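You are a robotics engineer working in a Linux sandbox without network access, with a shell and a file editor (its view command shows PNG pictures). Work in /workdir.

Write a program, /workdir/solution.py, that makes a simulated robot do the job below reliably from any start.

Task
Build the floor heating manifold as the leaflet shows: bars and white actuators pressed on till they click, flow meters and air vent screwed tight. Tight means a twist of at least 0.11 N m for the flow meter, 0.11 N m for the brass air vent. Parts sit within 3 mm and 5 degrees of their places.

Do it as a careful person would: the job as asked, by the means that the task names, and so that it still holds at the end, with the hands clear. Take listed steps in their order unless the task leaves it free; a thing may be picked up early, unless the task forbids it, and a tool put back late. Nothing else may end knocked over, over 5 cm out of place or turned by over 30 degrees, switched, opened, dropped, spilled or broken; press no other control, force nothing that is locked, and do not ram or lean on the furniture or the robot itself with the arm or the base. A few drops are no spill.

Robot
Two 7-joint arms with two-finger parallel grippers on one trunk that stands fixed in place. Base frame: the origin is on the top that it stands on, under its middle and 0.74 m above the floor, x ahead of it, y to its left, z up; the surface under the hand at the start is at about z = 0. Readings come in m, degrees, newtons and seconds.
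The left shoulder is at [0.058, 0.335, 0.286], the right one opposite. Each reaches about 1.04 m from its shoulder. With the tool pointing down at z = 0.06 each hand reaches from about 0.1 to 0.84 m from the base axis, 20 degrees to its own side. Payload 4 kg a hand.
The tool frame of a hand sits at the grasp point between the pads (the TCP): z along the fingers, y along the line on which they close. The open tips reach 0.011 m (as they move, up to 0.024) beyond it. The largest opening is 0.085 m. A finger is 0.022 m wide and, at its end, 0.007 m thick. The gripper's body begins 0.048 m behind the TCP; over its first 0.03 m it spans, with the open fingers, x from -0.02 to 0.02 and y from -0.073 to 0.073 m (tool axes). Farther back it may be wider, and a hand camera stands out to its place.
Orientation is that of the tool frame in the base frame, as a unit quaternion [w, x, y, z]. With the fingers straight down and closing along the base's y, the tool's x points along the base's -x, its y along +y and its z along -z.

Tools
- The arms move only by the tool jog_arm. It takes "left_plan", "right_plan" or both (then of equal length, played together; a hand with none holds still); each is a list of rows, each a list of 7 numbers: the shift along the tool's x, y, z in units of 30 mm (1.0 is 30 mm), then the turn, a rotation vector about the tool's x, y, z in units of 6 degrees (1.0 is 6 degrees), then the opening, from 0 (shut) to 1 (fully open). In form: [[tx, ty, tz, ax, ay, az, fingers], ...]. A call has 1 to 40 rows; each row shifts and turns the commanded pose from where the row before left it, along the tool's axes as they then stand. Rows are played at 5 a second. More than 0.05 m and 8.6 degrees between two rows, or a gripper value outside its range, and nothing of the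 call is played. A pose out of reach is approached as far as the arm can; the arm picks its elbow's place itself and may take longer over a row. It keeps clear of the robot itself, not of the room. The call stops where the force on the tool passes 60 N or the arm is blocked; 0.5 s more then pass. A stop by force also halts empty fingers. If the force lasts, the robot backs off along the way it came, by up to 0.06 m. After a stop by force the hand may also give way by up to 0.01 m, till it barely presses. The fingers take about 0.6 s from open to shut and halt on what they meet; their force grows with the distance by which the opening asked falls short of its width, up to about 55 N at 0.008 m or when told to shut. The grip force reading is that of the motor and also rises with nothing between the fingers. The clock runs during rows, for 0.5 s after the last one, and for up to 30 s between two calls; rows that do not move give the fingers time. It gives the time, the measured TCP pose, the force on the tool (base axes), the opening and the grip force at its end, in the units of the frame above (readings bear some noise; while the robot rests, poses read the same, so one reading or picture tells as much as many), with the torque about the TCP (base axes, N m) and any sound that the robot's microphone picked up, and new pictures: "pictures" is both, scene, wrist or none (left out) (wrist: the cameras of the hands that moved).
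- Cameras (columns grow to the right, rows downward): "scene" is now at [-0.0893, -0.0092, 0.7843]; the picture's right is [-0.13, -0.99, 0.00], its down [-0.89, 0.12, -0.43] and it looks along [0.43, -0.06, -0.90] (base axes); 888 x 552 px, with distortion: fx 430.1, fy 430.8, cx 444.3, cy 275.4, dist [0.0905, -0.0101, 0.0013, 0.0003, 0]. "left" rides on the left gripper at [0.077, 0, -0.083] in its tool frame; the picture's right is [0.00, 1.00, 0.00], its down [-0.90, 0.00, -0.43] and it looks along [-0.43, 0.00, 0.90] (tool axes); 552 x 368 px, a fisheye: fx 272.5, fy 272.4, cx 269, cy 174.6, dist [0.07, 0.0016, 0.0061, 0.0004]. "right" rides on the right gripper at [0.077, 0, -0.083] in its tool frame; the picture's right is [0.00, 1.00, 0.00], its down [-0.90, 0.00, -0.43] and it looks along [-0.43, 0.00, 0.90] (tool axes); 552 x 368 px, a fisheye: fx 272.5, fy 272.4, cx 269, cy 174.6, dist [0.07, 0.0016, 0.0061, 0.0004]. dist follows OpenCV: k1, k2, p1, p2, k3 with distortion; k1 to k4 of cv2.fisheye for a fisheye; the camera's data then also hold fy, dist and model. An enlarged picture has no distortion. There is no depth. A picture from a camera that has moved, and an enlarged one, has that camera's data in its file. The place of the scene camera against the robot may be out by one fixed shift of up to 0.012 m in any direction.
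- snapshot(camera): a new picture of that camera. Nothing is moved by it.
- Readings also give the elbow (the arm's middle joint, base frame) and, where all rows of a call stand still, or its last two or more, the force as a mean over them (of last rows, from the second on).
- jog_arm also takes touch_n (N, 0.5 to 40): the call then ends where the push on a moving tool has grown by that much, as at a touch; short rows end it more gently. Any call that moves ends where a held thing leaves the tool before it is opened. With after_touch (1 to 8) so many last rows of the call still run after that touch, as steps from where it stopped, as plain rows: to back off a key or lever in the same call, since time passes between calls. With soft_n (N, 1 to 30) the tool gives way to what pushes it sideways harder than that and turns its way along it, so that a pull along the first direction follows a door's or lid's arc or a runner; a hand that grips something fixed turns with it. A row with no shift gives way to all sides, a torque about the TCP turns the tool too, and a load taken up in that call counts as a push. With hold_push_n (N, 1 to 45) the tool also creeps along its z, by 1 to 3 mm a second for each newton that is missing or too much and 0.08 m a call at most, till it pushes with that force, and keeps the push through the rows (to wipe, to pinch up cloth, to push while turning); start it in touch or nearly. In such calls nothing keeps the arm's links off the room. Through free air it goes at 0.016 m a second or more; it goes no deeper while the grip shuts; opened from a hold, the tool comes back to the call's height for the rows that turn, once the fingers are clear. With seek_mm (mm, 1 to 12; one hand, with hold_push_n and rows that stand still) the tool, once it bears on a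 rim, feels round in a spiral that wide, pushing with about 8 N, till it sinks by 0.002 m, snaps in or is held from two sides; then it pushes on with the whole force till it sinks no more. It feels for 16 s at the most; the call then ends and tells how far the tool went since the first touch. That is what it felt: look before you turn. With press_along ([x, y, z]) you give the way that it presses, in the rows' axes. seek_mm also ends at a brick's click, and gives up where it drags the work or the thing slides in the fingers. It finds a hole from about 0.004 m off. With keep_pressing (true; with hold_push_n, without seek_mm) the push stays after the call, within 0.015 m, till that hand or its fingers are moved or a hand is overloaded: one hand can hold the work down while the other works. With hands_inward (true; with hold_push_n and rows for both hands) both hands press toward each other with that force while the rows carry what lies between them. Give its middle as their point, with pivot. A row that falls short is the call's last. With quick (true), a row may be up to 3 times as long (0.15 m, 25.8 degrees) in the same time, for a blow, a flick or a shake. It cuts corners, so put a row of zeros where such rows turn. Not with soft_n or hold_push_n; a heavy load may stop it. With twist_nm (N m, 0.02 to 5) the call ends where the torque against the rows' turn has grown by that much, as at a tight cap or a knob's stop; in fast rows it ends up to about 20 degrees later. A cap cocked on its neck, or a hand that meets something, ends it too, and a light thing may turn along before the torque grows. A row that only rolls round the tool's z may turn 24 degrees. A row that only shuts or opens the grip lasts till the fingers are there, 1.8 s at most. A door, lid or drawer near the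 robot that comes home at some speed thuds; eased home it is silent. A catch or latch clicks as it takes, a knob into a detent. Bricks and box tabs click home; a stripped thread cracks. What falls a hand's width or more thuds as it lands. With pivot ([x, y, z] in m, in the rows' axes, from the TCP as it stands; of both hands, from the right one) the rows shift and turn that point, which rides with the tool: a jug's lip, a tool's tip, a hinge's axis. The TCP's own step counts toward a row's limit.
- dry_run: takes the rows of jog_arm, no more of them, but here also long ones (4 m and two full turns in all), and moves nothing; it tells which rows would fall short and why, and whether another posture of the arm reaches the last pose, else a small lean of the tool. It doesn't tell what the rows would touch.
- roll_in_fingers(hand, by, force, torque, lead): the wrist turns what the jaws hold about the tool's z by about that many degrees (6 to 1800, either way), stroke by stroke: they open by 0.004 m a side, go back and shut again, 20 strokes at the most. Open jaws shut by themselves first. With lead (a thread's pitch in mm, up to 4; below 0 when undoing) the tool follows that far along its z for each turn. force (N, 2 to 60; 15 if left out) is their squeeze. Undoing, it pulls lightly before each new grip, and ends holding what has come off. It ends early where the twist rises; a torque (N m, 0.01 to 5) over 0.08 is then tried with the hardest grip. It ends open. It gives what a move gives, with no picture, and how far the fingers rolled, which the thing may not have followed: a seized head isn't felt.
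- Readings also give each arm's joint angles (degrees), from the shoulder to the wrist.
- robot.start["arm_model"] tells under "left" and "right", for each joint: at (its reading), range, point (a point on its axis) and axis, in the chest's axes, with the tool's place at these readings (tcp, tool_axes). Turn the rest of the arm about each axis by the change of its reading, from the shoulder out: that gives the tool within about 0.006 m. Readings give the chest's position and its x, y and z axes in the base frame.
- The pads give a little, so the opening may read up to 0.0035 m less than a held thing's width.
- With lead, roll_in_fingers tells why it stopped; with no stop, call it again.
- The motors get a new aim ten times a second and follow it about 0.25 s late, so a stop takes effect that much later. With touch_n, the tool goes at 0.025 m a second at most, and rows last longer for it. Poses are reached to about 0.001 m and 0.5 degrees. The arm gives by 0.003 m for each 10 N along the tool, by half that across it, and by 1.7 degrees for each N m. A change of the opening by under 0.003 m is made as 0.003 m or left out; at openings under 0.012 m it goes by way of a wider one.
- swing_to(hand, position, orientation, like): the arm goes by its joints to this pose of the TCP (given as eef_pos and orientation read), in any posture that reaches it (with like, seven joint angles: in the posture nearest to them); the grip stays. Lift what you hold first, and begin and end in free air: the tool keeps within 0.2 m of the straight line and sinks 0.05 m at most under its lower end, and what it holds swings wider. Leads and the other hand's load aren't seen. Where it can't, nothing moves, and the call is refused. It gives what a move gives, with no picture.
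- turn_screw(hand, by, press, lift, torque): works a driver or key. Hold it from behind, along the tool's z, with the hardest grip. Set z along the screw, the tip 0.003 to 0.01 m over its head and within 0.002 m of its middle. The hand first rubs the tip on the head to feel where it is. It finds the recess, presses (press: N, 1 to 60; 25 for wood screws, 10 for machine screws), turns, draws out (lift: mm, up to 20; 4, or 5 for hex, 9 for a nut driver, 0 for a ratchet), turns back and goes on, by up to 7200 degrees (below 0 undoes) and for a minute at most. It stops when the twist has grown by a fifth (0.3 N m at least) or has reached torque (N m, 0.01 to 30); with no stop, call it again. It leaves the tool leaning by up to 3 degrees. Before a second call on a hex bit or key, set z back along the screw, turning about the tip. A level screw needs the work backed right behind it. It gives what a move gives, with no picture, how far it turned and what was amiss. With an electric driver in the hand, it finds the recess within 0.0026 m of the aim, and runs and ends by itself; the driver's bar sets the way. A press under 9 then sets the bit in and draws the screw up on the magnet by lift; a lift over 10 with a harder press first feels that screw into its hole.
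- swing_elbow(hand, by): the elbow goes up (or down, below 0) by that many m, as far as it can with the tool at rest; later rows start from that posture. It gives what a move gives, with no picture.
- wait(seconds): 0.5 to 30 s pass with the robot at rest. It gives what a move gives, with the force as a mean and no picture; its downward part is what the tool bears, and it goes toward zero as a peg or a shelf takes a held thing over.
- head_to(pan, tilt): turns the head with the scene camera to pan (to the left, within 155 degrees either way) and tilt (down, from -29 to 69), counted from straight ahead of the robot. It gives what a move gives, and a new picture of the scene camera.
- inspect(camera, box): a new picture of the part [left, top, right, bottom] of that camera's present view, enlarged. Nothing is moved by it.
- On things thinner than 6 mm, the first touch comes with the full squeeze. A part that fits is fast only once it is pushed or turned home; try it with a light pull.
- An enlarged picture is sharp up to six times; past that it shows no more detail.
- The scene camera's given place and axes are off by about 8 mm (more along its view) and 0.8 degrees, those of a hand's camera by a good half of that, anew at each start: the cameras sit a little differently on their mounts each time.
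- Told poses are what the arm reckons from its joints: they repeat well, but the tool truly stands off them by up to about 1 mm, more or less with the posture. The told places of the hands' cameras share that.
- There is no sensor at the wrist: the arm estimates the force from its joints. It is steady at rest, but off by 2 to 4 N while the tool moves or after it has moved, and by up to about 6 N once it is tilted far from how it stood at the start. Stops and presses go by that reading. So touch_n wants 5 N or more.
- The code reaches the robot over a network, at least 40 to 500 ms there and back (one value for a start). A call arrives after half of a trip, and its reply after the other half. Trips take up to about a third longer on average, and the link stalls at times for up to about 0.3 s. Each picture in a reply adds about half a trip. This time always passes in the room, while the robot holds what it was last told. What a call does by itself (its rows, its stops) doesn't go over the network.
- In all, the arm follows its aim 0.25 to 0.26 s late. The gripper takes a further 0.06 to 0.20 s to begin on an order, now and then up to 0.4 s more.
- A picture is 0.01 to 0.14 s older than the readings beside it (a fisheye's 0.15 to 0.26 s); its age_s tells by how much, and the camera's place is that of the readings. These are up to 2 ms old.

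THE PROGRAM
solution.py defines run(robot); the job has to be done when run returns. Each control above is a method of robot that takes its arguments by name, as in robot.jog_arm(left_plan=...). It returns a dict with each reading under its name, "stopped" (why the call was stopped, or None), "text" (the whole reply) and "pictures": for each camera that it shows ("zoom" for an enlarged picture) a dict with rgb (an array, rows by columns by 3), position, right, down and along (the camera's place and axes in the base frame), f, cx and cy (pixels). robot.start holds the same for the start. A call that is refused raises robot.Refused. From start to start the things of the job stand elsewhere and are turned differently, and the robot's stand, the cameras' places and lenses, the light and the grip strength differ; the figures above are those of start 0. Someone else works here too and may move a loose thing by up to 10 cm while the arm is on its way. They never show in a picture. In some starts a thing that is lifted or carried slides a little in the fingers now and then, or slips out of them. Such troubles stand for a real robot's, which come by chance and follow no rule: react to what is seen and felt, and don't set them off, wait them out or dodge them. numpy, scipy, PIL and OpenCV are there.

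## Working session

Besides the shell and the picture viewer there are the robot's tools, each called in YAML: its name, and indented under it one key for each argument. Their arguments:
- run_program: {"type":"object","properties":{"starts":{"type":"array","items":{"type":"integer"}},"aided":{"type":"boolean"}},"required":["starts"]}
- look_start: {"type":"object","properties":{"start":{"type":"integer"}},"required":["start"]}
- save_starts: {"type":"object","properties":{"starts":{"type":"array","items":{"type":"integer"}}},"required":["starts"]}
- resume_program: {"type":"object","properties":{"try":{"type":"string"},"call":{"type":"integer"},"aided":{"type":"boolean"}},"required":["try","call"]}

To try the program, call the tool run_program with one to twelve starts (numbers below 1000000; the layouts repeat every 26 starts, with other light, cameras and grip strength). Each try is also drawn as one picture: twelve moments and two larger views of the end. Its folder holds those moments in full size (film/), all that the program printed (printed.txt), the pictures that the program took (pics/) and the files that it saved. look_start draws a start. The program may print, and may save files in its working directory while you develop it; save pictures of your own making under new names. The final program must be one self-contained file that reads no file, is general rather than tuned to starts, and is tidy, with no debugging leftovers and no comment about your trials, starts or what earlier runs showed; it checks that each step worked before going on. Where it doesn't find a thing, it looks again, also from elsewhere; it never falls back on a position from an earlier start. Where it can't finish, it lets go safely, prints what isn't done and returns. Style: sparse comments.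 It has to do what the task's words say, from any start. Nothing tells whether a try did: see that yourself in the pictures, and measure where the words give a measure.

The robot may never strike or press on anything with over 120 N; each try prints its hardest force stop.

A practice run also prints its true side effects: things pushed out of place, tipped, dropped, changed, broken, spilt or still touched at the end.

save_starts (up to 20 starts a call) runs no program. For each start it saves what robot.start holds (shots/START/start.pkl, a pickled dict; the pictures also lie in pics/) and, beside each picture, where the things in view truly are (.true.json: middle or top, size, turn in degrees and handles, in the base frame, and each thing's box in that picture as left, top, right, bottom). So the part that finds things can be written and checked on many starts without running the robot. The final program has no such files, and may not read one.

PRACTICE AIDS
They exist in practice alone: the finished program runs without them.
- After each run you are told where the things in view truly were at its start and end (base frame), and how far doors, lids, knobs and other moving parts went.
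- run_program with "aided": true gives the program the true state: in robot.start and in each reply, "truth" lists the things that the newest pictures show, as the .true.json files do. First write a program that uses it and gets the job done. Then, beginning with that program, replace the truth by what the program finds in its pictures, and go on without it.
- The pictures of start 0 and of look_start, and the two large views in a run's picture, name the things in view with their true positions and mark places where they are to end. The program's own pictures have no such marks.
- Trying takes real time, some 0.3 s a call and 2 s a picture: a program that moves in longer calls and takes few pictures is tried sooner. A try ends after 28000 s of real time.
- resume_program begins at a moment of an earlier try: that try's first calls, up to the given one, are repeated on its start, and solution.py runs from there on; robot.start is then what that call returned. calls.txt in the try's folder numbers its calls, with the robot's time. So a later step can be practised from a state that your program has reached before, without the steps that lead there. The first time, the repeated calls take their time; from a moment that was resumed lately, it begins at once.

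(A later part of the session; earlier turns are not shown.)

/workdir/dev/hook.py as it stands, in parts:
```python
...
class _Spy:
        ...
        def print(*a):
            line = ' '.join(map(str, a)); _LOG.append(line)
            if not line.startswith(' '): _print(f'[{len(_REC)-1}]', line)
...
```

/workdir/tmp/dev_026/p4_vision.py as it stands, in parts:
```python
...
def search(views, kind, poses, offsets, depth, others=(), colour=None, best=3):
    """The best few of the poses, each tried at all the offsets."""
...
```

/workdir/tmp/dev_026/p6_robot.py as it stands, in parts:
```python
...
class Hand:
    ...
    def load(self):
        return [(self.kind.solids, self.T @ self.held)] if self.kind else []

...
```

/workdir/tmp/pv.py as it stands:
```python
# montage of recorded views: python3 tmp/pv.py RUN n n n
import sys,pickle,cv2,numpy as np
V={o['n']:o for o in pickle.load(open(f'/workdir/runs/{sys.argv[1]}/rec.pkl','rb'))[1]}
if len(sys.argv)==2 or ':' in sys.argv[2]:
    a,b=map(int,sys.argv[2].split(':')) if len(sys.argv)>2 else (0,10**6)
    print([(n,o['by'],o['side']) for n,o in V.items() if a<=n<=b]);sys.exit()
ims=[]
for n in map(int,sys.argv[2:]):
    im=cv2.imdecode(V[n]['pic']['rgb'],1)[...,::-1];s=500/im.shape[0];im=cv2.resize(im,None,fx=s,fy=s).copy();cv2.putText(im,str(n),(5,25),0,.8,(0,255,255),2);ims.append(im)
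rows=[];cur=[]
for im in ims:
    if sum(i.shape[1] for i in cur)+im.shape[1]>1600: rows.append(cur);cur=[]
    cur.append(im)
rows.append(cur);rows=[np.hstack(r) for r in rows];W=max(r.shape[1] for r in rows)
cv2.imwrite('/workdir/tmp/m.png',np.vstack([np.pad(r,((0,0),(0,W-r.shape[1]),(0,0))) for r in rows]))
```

```bash
cd /workdir; cat > tmp/t_roll.py <<'EOF'
import pickle,glob,sys,numpy as np,re
np.set_printoptions(suppress=True,precision=0,linewidth=200)
for f in sorted(sum((glob.glob(f'/workdir/runs/{a}/rec.pkl') for a in sys.argv[1:]),[])):
    rec=pickle.load(open(f,'rb'));rec=rec[0] if isinstance(rec,tuple) else rec
    log=open(f.replace('rec.pkl','log.txt')).read();edge=re.findall(r'edge ([\d.]+)',log)[-1][:5]
    for k,(n,a,r) in enumerate(rec):
        if isinstance(r,str) or n!='swing_to': continue
        st=str(r.get('stopped'))
        if 'left the tool' in st:
            h=a['hand'];p=np.array(r[h+'_eef_pos']);prev=[x[2] for x in rec[:k] if not isinstance(x[2],str) and h+'_eef_pos' in x[2]][-1]
            p0=np.array(prev[h+'_eef_pos']);dt=r['time_s']-prev['time_s']
            kind=re.search(rf'\[{k}\] travel FAILED the (.*?) slipped',log);kind=kind and kind[1]
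            m=re.search(rf'(?:confirm|examine) {kind} [^\n]*?at \[(.*?)\][^\n]*?(-> |score)',log[log.index(f'[{k}] travel FAILED'):]) if kind else None
            print(f[14:-8],k,kind,'edge',edge,'from',p0*1000,'goal',np.array(a['position'])*1000,'slip',p*1000,'dt %.1f'%dt,'found',m and m[1])
EOF
python3 tmp/t_roll.py '02[56]*'; python3 - <<'EOF'
import pickle,numpy as np
np.set_printoptions(suppress=True,precision=0,linewidth=200)
rec=pickle.load(open('/workdir/runs/026_start1010/rec.pkl','rb'))[0]
for k in list(range(365,397))+list(range(512,523)):
    n,a,r=rec[k]
    if isinstance(r,str): print(k,n,'refused',a['hand'],np.array(a['position'])*1000,np.array(a['like']));continue
    h=a.get('hand') or ('left' if 'left_plan' in a else 'right')
    if n in('swing_to','jog_arm'): print(k,n,'%.1f'%r['time_s'],h,np.array(r[h+'_eef_pos'])*1000,np.array(r[h+'_joint angles']),r.get('heard'))
EOF
```

```text
025_start1006 284 flow meter edge 0.382 from [356. 208.  89.] goal [351. 141.  96.] slip [354. 184.  86.] dt 8.3 found None
025_start1009 311 air vent edge 0.470 from [319. 117. 103.] goal [329. 106. 108.] slip [329. 107. 108.] dt 2.2 found None
025_start1009 333 air vent edge 0.470 from [342. 125. 110.] goal [340.  95. 110.] slip [338. 122. 113.] dt 1.6 found None
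025_start1009 503 actuator edge 0.470 from [ 342. -492.  178.] goal [ 455. -359.  177.] slip [ 434. -400.  176.] dt 2.1 found None
026_start1004 229 flow meter edge 0.392 from [340. 109. 128.] goal [340. 109. 191.] slip [341. 109. 188.] dt 8.3 found 325.3 229.2  30. 
026_start1004 371 air vent edge 0.392 from [ 15. 122. 101.] goal [231.  87. 141.] slip [227.  89. 141.] dt 6.6 found 347.2  38.5  14.7
026_start1004 408 air vent edge 0.392 from [340. -15. 195.] goal [ 325. -119.  197.] slip [337. -54. 197.] dt 1.8 found  425.9 -165.5   30. 
026_start1010 397 actuator edge 0.382 from [319.  66. 155.] goal [284. -54. 172.] slip [311.  33. 160.] dt 1.3 found 196.7  33.5  20. 
026_start1010 518 actuator edge 0.382 from [438.  16. 131.] goal [340. 157. 149.] slip [364. 133. 144.] dt 2.2 found None
026_start1011 281 flow meter edge 0.446 from [358. 156. 130.] goal [389.  95. 147.] slip [374. 132. 135.] dt 3.6 found 418.9 165.4  11.5
026_start1012 342 air vent edge 0.680 from [ 324. -166.  129.] goal [309. -97. 163.] slip [ 315. -144.  139.] dt 1.6 found  266.8 -106.2   14.7
026_start1015 168 flow meter edge 0.534 from [339. 202. 118.] goal [340. 127. 135.] slip [338. 147. 128.] dt 2.4 found 389.3 229.1  11.5
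366 swing_to 1106.1 right [ 146. -518.  134.] [-88.  15. -34. 133.  17.  47. -86.] None
367 swing_to 1107.5 right [ 314. -459.  133.] [-72.  18. -43. 131.   7.  34. -96.] None
368 swing_to 1109.3 right [ 434. -322.  133.] [ -52.   25.  -49.  131.    8.   15. -116.] None
369 swing_to 1111.3 right [ 478. -148.  132.] [ -23.   32.  -43.  132.    4.   -8. -128.] None
370 swing_to 1113.3 right [441.  22. 129.] [   5.   40.  -38.  134.   -1.  -33. -139.] None
371 swing_to 1115.2 right [339. 157. 148.] [  30.   45.  -34.  135.   -6.  -54. -152.] None
372 swing_to 1116.3 right [340. 157. 109.] [  32.   53.  -33.  135.   -3.  -61. -150.] None
374 jog_arm 1117.6 left [401. 321. 659.] [  2. -17.  -1.  70.   2.  83.  -2.] None
375 swing_to 1120.3 left [367. 214. 181.] [ -4.  23.   3. 114. -32.  65. -39.] None
376 jog_arm 1121.1 left [364. 208. 174.] [ -3.  24.   2. 115. -32.  64. -39.] None
379 jog_arm 1123.1 left [360. 200. 162.] [ -2.  24.   2. 117. -34.  60. -39.] None
380 jog_arm 1125.8 left [353. 186. 136.] [ -1.  27.   0. 120. -36.  54. -37.] None
381 jog_arm 1127.5 left [354. 186. 136.] [ -1.  27.   0. 120. -36.  54. -37.] None
382 jog_arm 1128.6 right [340. 157. 110.] [  31.   53.  -33.  134.   -3.  -60. -151.] None
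383 jog_arm 1132.1 right [314. 102. 145.] [  7.  84. -84. 145. -28. -83. -96.] None
384 swing_to refused right [419. 165. 177.] [  7.  50. -56. 120. -17. -28. -65.]
385 swing_to refused right [347. 156. 152.] [  7.  67. -70. 132. -23. -55. -81.]
386 swing_to 1133.8 right [326. 134. 149.] [  7.  74. -76. 139. -25. -69. -90.] None
387 swing_to refused right [347. 156. 152.] [  7.  67. -70. 132. -23. -55. -81.]
389 swing_to 1137.4 right [338.  58. 225.] [-13.  45. -76. 142. -21. -36. -81.] None
390 swing_to 1140.2 right [350. -17. 321.] [ -60.   26. -104.  133.  -11.    4.  -69.] None
391 swing_to 1142.9 right [365. -96. 250.] [-40.   3. -62. 126. -34.  33. -35.] None
392 swing_to 1145.3 right [363. -92. 410.] [-26. -19. -25. 120. -57.  61.  -1.] None
393 swing_to 1146.9 right [ 375. -168.  496.] [-22. -23. -14. 104. -40.  70.   4.] None
394 swing_to 1149.0 right [ 388. -244.  578.] [  0. -22.  -2.  88. -13.  72.  -4.] None
395 swing_to 1150.5 right [ 400. -320.  660.] [  5. -18.   1.  70.   3.  83.  -4.] None
396 swing_to 1152.4 left [319.  66. 155.] [ 22.  27.  -8. 108. -21.  58. -25.] None
512 jog_arm 1347.2 right [ 292. -468.  101.] [-27.  23.  -0. 125.   5.  43. -78.] None
514 swing_to 1356.0 right [ 293. -467.  134.] [-27.  19.  -0. 123.   4.  50. -77.] None
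515 swing_to 1357.7 right [ 417. -349.  134.] [-15.  19. -11. 122.   1.  34. -95.] None
516 swing_to 1359.6 right [ 471. -170.  132.] [  -3.   23.  -22.  125.   -5.   11. -112.] None
517 swing_to 1361.9 right [438.  16. 131.] [  13.   33.  -30.  131.   -5.  -21. -133.] None
518 swing_to 1364.1 right [364. 133. 144.] [  25.   43.  -36.  134.   -6.  -47. -146.] thud
519 jog_arm 1365.2 right [366. 133. 144.] [  25.   43.  -36.  134.   -6.  -47. -146.] None
520 swing_to 1369.0 right [524.  71. 265.] [ 18.  23. -24. 113.  -4.  -4. -97.] thud, thud, thud, thud
521 swing_to 1372.0 right [ 570. -110.  474.] [  7.   3. -17.  91.   0.  39. -51.] None
522 swing_to 1375.2 right [ 400. -320.  660.] [  5. -18.   1.  70.   3.  83.  -4.] None
```

```bash
cd /workdir; head -16 runs/026_start1012/log.txt | cut -c1-170; echo; grep -B16 -A22 'tighten FAILED' runs/026_start1019/log.txt | grep -v '^        \|refit_board\|observe $' | cut -c1-200; for r in 1013 1015; do grep -B5 -A7 STUCK runs/026_start$r/log.txt | cut -c1-170; done; python3 tmp/pv.py 026_start1012 0:16
```

```text
  [6] 15s cpu 0.0 travel left [400.  319.7 659.7] z [ 7.1 -0.  -7.1] q [  6. -18.   1.  70.   3.  83.  -4.] cost 0.51 n 79
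  [8] 23s cpu 0.0 travel right [ 400.  -319.7  659.9] z [ 7.   0.  -7.1] q [  6. -18.   1.  70.   4.  83.  -4.] cost 0.45 n 79
  [10] 25s cpu 6.2 survey_room edge 0.6800000000000004 board [249.8  65.8   0. ] leaflet None
  [10] set_up FAILED the board or the leaflet is not to be seen
looking round: the board or the leaflet is not to be seen
  [15] 35s cpu 6.8 survey_room edge 0.6800000000000004 board [249.8  65.8   0. ] leaflet [465.7  51.7  -1.7]
  [18] 48s cpu 0.0 travel left [231.9 136.9 256.2] z [ 0.4 -2.9 -9.6] q [ 30. -12.  -2. 130. -17.  53. -24.] cost 0.38 n 324
  [24] 59s cpu 0.1 travel left [268.1  55.4 150.9] z [-1.7 -0.9 -9.8] q [  43.   20.    0.  117.  -14.   48. -122.] cost 0.57 n 399
  [29] 75s cpu 0.1 travel left [262.   73.6 154. ] z [ 1.4 -0.  -9.9] q [ 57.  13.  -1. 126.  11.  38. 113.] cost 0.82 n 407
  [32] 80s cpu 0.0 travel left [325.9 132.2 246.5] z [-3.4 -2.1 -9.2] q [ 19.  17.  -1. 103. -18.  76.  75.] cost 0.54 n 426
  [33] 80s cpu 3.0 calibrate left [ 3.8  4.4 -3.6] [ 0.2  2.1 -5.8]/10 board [245.8  74.    0. ] 0.42
  [36] 89s cpu 0.1 travel left [400.9 321.1 659.9] z [ 7.  -0.  -7.1] q [  4. -17.   0.  70.   2.  83.  -3.] cost 0.00 n 1
  [38] 94s cpu 0.0 travel right [271.1  73.5 264.9] z [-1.4 -0.  -9.9] q [ 56.  25.  -2.  83.  -6.  77. -56.] cost 0.23 n 281
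  [40] 98s cpu 0.0 travel right [226.4  52.8 150.2] z [ 1.7 -0.9 -9.8] q [ 73.  27.  -2. 104.  15.  52.   7.] cost 0.43 n 386
  [43] 106s cpu 0.0 travel right [261.1  76.  152.8] z [ 1.4 -0.  -9.9] q [ 66.  28.  -4. 102.  12.  48. 103.] cost 0.53 n 397
  [45] 111s cpu 0.0 travel right [165.1 132.1 245.6] z [ 3.3 -2.1 -9.2] q [ 78.  35. -21.  76.  30.  87. 165.] cost 0.83 n 205

  [277] 782s cpu 0.2 check_held right w 24.7 p [10.8 -0.1 11.8] axis [-55.2   0.3  15.2] score 0.87 err [ 0.9  0.1 -0.2] tilt 67.8/68
  [279] 787s cpu 0.0 travel left [381.5 105.7 134.2] z [-3.9 -8.4 -3.8] q [ -4.  52.   2. 107. -56.  80. -18.] cost 0.86 n 30
  [282] 788s cpu 1.0 check_held right w 24.7 p [10.8 -0.  11.7] axis [-55.4   0.9  14.7] score 0.90 err [0.1 0.4 0. ] tilt 67.5/68
  [290] 807s cpu 0.1 travel right [ 400.  -320.   660.4] z [ 7.1  0.  -7. ] q [  2. -18.  -0.  70.   2.  82.  -3.] cost 0.00 n 1
  [290] 807s cpu 6.8 hand_over left w 16.1 p [ 0. -0. 53.] axis [ -0.    0.  -57.3] at [359.   59.6 114. ]
  [294] 815s cpu 0.8 travel left [ 292.1 -276.2  189.6] z [  0.   0. -10.] q [ 69.  53.   0.  44.  -0.  83. -98.] cost 0.90 n 23
  [295] 815s cpu 0.2 check_held left w 16.1 p [-0.4 -0.  53.4] axis [ -0.2   0.1 -57.3] score 0.67 err [-0.3 -0.5 -0.7] tilt 0.3/0
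  [297] 817s cpu 0.2 check_held left w 16.1 p [-3.7  0.3 59.6] axis [  3.7  -0.1 -57.2] score 0.67 err [-1.4 -1.8 -6.6] tilt 3.9/0
  [299] 818s cpu 0.2 check_held left w 16.1 p [-3.3  0.3 59. ] axis [  3.9  -0.5 -57.2] score 0.64 err [-1.  -0.8 -6.2] tilt 0.3/4
  [301] 819s cpu 0.2 check_held left w 16.1 p [-3.   0.5 58.2] axis [  4.6  -0.4 -57.1] score 0.62 err [-0.4 -0.5 -5.4] tilt 0.6/4
  [303] 823s cpu 2.6 set_on left over seat [ 0.4 -0.2  2.2] F [ 0.6  0.2 -0.4] q [  72.   57.    3.   48.    2.   76. -101.]
  [307] 834s cpu 0.0 start_thread [-1.3 -1.  62.7] q [ 70.  55.   2.  51.  -2.  74. -98.]
      [308] roll_in_fingers fingers rolled: 0.0 stopped: the jaws are shut, and hold nothing
  [308] tighten FAILED the fingers found nothing to turn
  [308] build FAILED the fingers found nothing to turn
flow meter: the fingers found nothing to turn
  [312] 845s cpu 0.1 travel left [399.7 320.1 660.8] z [ 7.1 -0.  -7. ] q [  3. -18.  -0.  70.   2.  82.  -3.] cost 0.00 n 1
  [313] 848s cpu 0.0 travel right [ 283.2 -189.2  234.8] z [-1.  -5.4 -8.4] q [ 48.  20.  -2. 106.  16.  84. -53.] cost 0.21 n 356
  [314] 848s cpu 0.8 on_seat NONE
  [315] 853s cpu 0.0 travel right [ 399.9 -320.5  660.4] z [ 7.1  0.  -7. ] q [  4. -18.   0.  70.   3.  82.  -3.] cost 0.00 n 1
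  [321] 866s cpu 0.1 travel right [ 220.1 -525.1  145.1] z [ 1.5  1.5 -9.8] q [-64.  11.   2. 132. -18.  42. 124.] cost 0.83 n 534
  [322] 866s cpu 1.1 confirm flow meter 0.72 at [ 261.2 -483.6   11.5] -> 0.94
  [324] 871s cpu 0.0 travel right [ 271.8 -509.9  137.1] z [-0.4  1.2 -9.9] q [-43.  16.   2. 125.  -6.  45. 156.] cost 2.33 n 223
  [328] 873s cpu 0.2 approach flow meter err [-0.5 -0.3 -0.5] tilt 97.5/98 F [-0.4 -1.4  1.1]
  [330] 878s cpu 1.0 grip right w 24.7 p [-11.6  -0.   11.5] axis [55.3  0.  14.8]
  [333] 880s cpu 0.3 check_held right w 24.7 p [-11.4   0.1  12. ] axis [55.  -0.1 16. ] score 0.90 err [ 0.5 -0.  -0.3] tilt 98.8/98
  [349] 1095s cpu 1.5 grip right w 39.2 p [12.   0.  13.1] axis [-57.3  -0.   -0. ]
  [352] 1097s cpu 0.4 check_held right w 39.2 p [12.8  0.  13. ] axis [-57.3  -0.1   0.4] score 0.54 err [-0.7  0.   0.2] tilt 90.0/90
  [354] 1108s cpu 0.4 travel right [339.7  57.3 140.2] z [ 0.   5.  -8.7] q [ 22.  28. -23. 119. -38.  19. -97.] cost 4.21 n 16
  [355] 1108s cpu 0.3 check_held right w 39.2 p [12.8  0.1 12.4] axis [-57.2   0.    3.8] score 0.55 err [-0.4 -0.1  0.6] tilt 63.8/64
  [356] travel FAILED no way was found for the left hand
   STUCK from hand_over left ways 0 q [  4. -18.   0.  70.   3.  83.  -3.] gap [30.] [30.]
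  [356] hand_over FAILED no way was found for the left hand
  [356] build FAILED no way was found for the left hand
actuator: no way was found for the left hand
  [357] 1110s cpu 0.4 check_held right w 39.2 p [12.7  0.1 12.4] axis [-57.2   0.    3.8] score 0.55 err [-0.2 -0.2  0.3] tilt 63.8/64
  [359] 1119s cpu 0.0 travel right [339.8  57.2 109.5] z [ 0.   5.3 -8.5] q [ 37.  30.  -2. 122. -75.  24. -59.] cost 3.16 n 16
  [360] 1119s cpu 0.3 check_held right w 39.2 p [12.8  0.1 12.4] axis [-57.2  -0.1   3.8] score 0.55 err [-0.3 -0.  -0.5] tilt 62.0/62
  [363] 1126s cpu 0.0 travel left [339.9 145.9 141.5] z [ 0.  -8.8 -4.7] q [ -4.  43.  19. 137. -73.  75.   2.] cost 2.07 n 6
  [137] 324s cpu 0.9 grip right w 24.8 p [12.  -0.  14.6] axis [-57.3   0.   -0. ]
  [140] 326s cpu 0.2 check_held right w 24.8 p [11.5  0.  14.9] axis [-57.3  -0.2  -0.1] score 0.91 err [-0.4  0.1 -0.7] tilt 97.4/98
  [145] 342s cpu 0.1 travel right [339.8 158.9 109.8] z [ 0.   5.  -8.7] q [ 51.  36.   2. 107. -56.  24. -90.] cost 3.22 n 16
  [146] 342s cpu 0.2 check_held right w 24.4 p [11.2  0.1 14.1] axis [-57.3  -0.1   1.5] score 0.90 err [-0.3  0.9 -0.3] tilt 61.8/62
  [147] travel FAILED no way was found for the left hand
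   STUCK from hand_over left ways 0 q [  3. -18.  -0.  70.   2.  83.  -3.] gap [30.] [30.]
  [147] hand_over FAILED no way was found for the left hand
  [147] build FAILED no way was found for the left hand
flow meter: no way was found for the left hand
  [148] 343s cpu 0.2 check_held right w 24.4 p [11.2  0.1 14.1] axis [-57.3  -0.    1.6] score 0.89 err [-0.2  0.6 -0.2] tilt 61.8/62
  [149] 350s cpu 0.0 travel right [339.9 158.4 109.5] z [-0.   5.1 -8.6] q [ 49.  36.  -0. 108. -58.  23. -87.] cost 1.67 n 16
  [150] 350s cpu 0.2 check_held right w 24.4 p [11.3  0.1 14. ] axis [-57.3  -0.1   1.6] score 0.89 err [-0.2  1.3 -0.1] tilt 61.0/61
  [155] 358s cpu 0.1 travel left [339.5 249.4 143.7] z [ 0.  -8.8 -4.8] q [-31.  41.   4. 128. -52.  70.  -8.] cost 1.12 n 10
[(1, 'set_up', None), (10, 'set_up', None), (11, 'set_up', None), (15, 'set_up', None)]
```

```bash
cd /workdir; wc -l dev/p*.py; cat dev/build.sh; cat tmp/ed.py
```

```text
    72 dev/p1_geom.py
    94 dev/p2_arm.py
   230 dev/p3_shapes.py
   314 dev/p4_vision.py
   360 dev/p5_plan.py
   172 dev/p6_robot.py
   743 dev/p7_job.py
  1985 total
#!/bin/bash
cd /workdir/dev; cat p1_geom.py p2_arm.py p3_shapes.py p4_vision.py p5_plan.py p6_robot.py p7_job.py > ../solution.py
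[ "$1" = final ] || cat hook.py >> ../solution.py
python3 -m py_compile ../solution.py && wc -l ../solution.py
def sub(f,a,b,n=1):
    f='/workdir/dev/'+f+('' if f.endswith('.py') else '.py');s=open(f).read();assert s.count(a)>=1,(f,a);s=s.replace(a,b) if n==0 else s.replace(a,b,n);open(f,'w').write(s)
def between(f,a,b,new):
    "replace from the start of a up to (not including) b"
    f='/workdir/dev/'+f+('' if f.endswith('.py') else '.py');s=open(f).read();i=s.index(a);j=s.index(b,i) if b else len(s);open(f,'w').write(s[:i]+new+s[j:])
```

```bash
cd /workdir; cat dev/p6_robot.py
```

```text
# ---------------------------------------------------------------- the robot

class Trouble(Exception):
    """A step did not work out; the job may try it again."""


class Dropped(Trouble):
    def __init__(self, kind, place):
        super().__init__(f'the {kind.name} slipped out of the fingers')
        self.kind, self.place = kind, place


class Link:
    """Passes calls to the robot, keeps its latest readings, and listens for parts that click home or pop out again."""

    def __init__(self, robot):
        self.robot, self.state, self.clicked, self.clicks = robot, dict(robot.start), False, 0

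    def call(self, name, **args):
        try:
            reply = getattr(self.robot, name)(**args)
        except self.robot.Refused as refusal:
            raise Trouble(f'{name} was refused: {refusal}') from None
        self.state.update(reply)
        heard = str(reply.get('heard'))
        self.clicked = 'snap' in heard or self.clicked and 'pop' not in heard
        self.clicks += ('snap' in heard) - ('pop' in heard)
        return reply


def between(A, B, step, degrees=7):
    """Evenly spaced poses from A (left out) to B."""
    distance, swing = gap(A, B)
    n = int(max(distance / step, swing / degrees)) + 1
    spin = rotvec(A[:3, :3].T @ B[:3, :3])
    return [pose(A[:3, 3] + u * (B[:3, 3] - A[:3, 3]), A[:3, :3] @ rotation(u * spin)) for u in np.arange(1, n + 1) / n]


class Hand:
    """One arm with its gripper and its camera. kind and held tell what it holds and where, in the tool's frame;
    trail lists the places that lead back out of a tight spot."""

    def __init__(self, link, side):
        self.link, self.side, self.sign = link, side, 1 if side == 'left' else -1
        self.arm = Arm(link.state['arm_model'][side], pose(link.state['chest position']))
        self.lens = View(link.state['pictures'][side])
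        self.mount, self.correction = inverse(self.T) @ self.lens.T, np.eye(4)
        self.kind, self.held, self.grip, self.from_top = None, None, 0, False
        self.opening, self.home, self.trail = 0.085, None, []

    def reading(self, name):
        return np.array(self.link.state[f'{self.side}_{name}'], float)

    @property
    def T(self):
        return pose(self.reading('eef_pos'), Rotation.from_quat(np.roll(self.reading('orientation'), -1)).as_matrix())

    @property
    def q(self):
        return self.reading('joint angles')

    @property
    def width(self):
        return float(np.clip(self.reading('grip_width'), 0, 0.085))

    @property
    def ready(self):
        """Whether the part is held as it has to be for fitting."""
        return self.from_top and self.held[2, 2] < -0.85

    def load(self):
        return [(self.kind.solids, self.T @ self.held)] if self.kind else []

    def bodies(self, q=None):
        return [arm_body(self.arm, self.q if q is None else q), hand_body(self.T if q is None else self.arm.fk(q), self.width)]

    def effort(self, Q):
        """The cost of going to these postures, which is higher with a load."""
        return np.abs(Q - self.q).max(1, initial=0) / (80 if self.kind else 300)

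    def check_load(self):
        if self.kind and self.opening == 0 and self.width < min(self.grip - 3 * MM, self.kind.top_width - 4 * MM):
            kind, self.kind = self.kind, None
            raise Dropped(kind, apply(self.T @ self.held, kind.middle))

    def play(self, poses, **options):
        """Leads the tool through the poses, a row for each, and gives the last reply."""
        poses, reply = [self.T, *poses], {}
        steps = [inverse(A) @ B for A, B in zip(poses, poses[1:])]
        rows = [[*(S[:3, 3] / 0.03).round(6).tolist(), *(np.degrees(rotvec(S)) / 6).round(6).tolist(), self.opening / 0.085]
                for S in steps]
        while rows and not reply.get('stopped'):
            reply, rows = self.link.call('jog_arm', **{f'{self.side}_plan': rows[:40]}, **options), rows[40:]
        self.check_load()
        return reply

    def line(self, goal, step=0.02):
        for _ in range(3):
            stopped = self.play(between(self.T, goal, step))['stopped']
            if stopped or gap(self.T, goal)[0] < 1.8 * MM:
                break
        if stopped or gap(self.T, goal)[0] > 5 * MM:
            raise Trouble(f'the {self.side} hand did not get through: {stopped or "out of reach"}')

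    def touch(self, goal, force):
        """Goes slowly towards the goal, and tells whether it met something on the way."""
        return bool(self.play(between(self.T, goal, 3 * MM), touch_n=force)['stopped'])

    def hold(self, force, **options):
        """Presses straight down with that force."""
        rows = [[0] * 6 + [self.opening / 0.085]] * 10
        return self.link.call('jog_arm', **{f'{self.side}_plan': rows}, hold_push_n=force, press_along=(-self.T[2, :3]).tolist(), **options)

    def fingers(self, opening):
        self.opening = float(np.clip(opening, 0, 0.085))
        self.play([self.T])

    def take(self, kind, held, width, from_top):
        self.fingers(0)
        if not width - 5 * MM < self.width < width + 4 * MM:
            raise Trouble(f'the fingers shut to {self.width / MM:.0f} mm on the {kind.name}')
        self.kind, self.held, self.grip, self.from_top = kind, held, self.width, from_top

    def let_go(self, play):
        self.kind = None
        self.fingers(self.width + play)

    def mark(self, by=0):
        self.trail.append(self.T[:3, 3] + by)

    def back_out(self):
        while self.trail:
            self.line(pose(self.trail.pop(), self.T[:3, :3]))

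    def swing_to(self, T, q):
        orientation = np.roll(Rotation.from_matrix(T[:3, :3]).as_quat(), 1)
        return self.link.call('swing_to', hand=self.side, position=T[:3, 3].tolist(), orientation=orientation.tolist(), like=q.tolist())

    def relax(self):
        """Makes the measured pose the commanded one, which pressing leaves deeper and aside."""
        with contextlib.suppress(Trouble):
            self.swing_to(self.T, self.q)

    def swing(self, q, tries=2):
        """Goes to the posture along a straight line of joint angles."""
        for goal in np.linspace(self.q, q, int(np.abs(q - self.q).max() / 70) + 2)[1:]:
            try:
                reply = self.swing_to(self.arm.fk(goal), goal)
            except Trouble:
                if not tries:
                    raise
                self.swing((self.q + goal) / 2, tries - 1)
                self.swing(goal, tries - 1)
                continue
            self.check_load()
            if reply['stopped']:
                raise Trouble(f'the {self.side} arm was stopped: {reply["stopped"]}')

    def picture(self, target=None, radius=0):
        """The whole view of the hand's camera, or the part round the target, enlarged; placed by the tool's reading."""
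        if target is None:
            picture = self.link.call('snapshot', camera=self.side)['pictures'][self.side]
        else:
            camera = self.T @ self.mount @ self.correction
            ring = frame(target - camera[:3, 3], camera[:3, 1])[:, :2].T * radius
            uv = self.lens.project(target + np.vstack([ring, -ring]), camera)
            side = int(np.clip(np.ptp(uv, axis=0).max(), 60, min(self.lens.shape)))
            corner = np.clip(uv.mean(0) - side / 2, 0, np.array(self.lens.shape[::-1]) - side).astype(int)
            picture = self.link.call('inspect', camera=self.side, box=[*corner.tolist(), *(corner + side).tolist()])['pictures']['zoom']
        return dict(picture, position=self.T[:3, 3] - frame(picture['along'], picture['down']) @ inverse(self.mount)[:3, 3])
```

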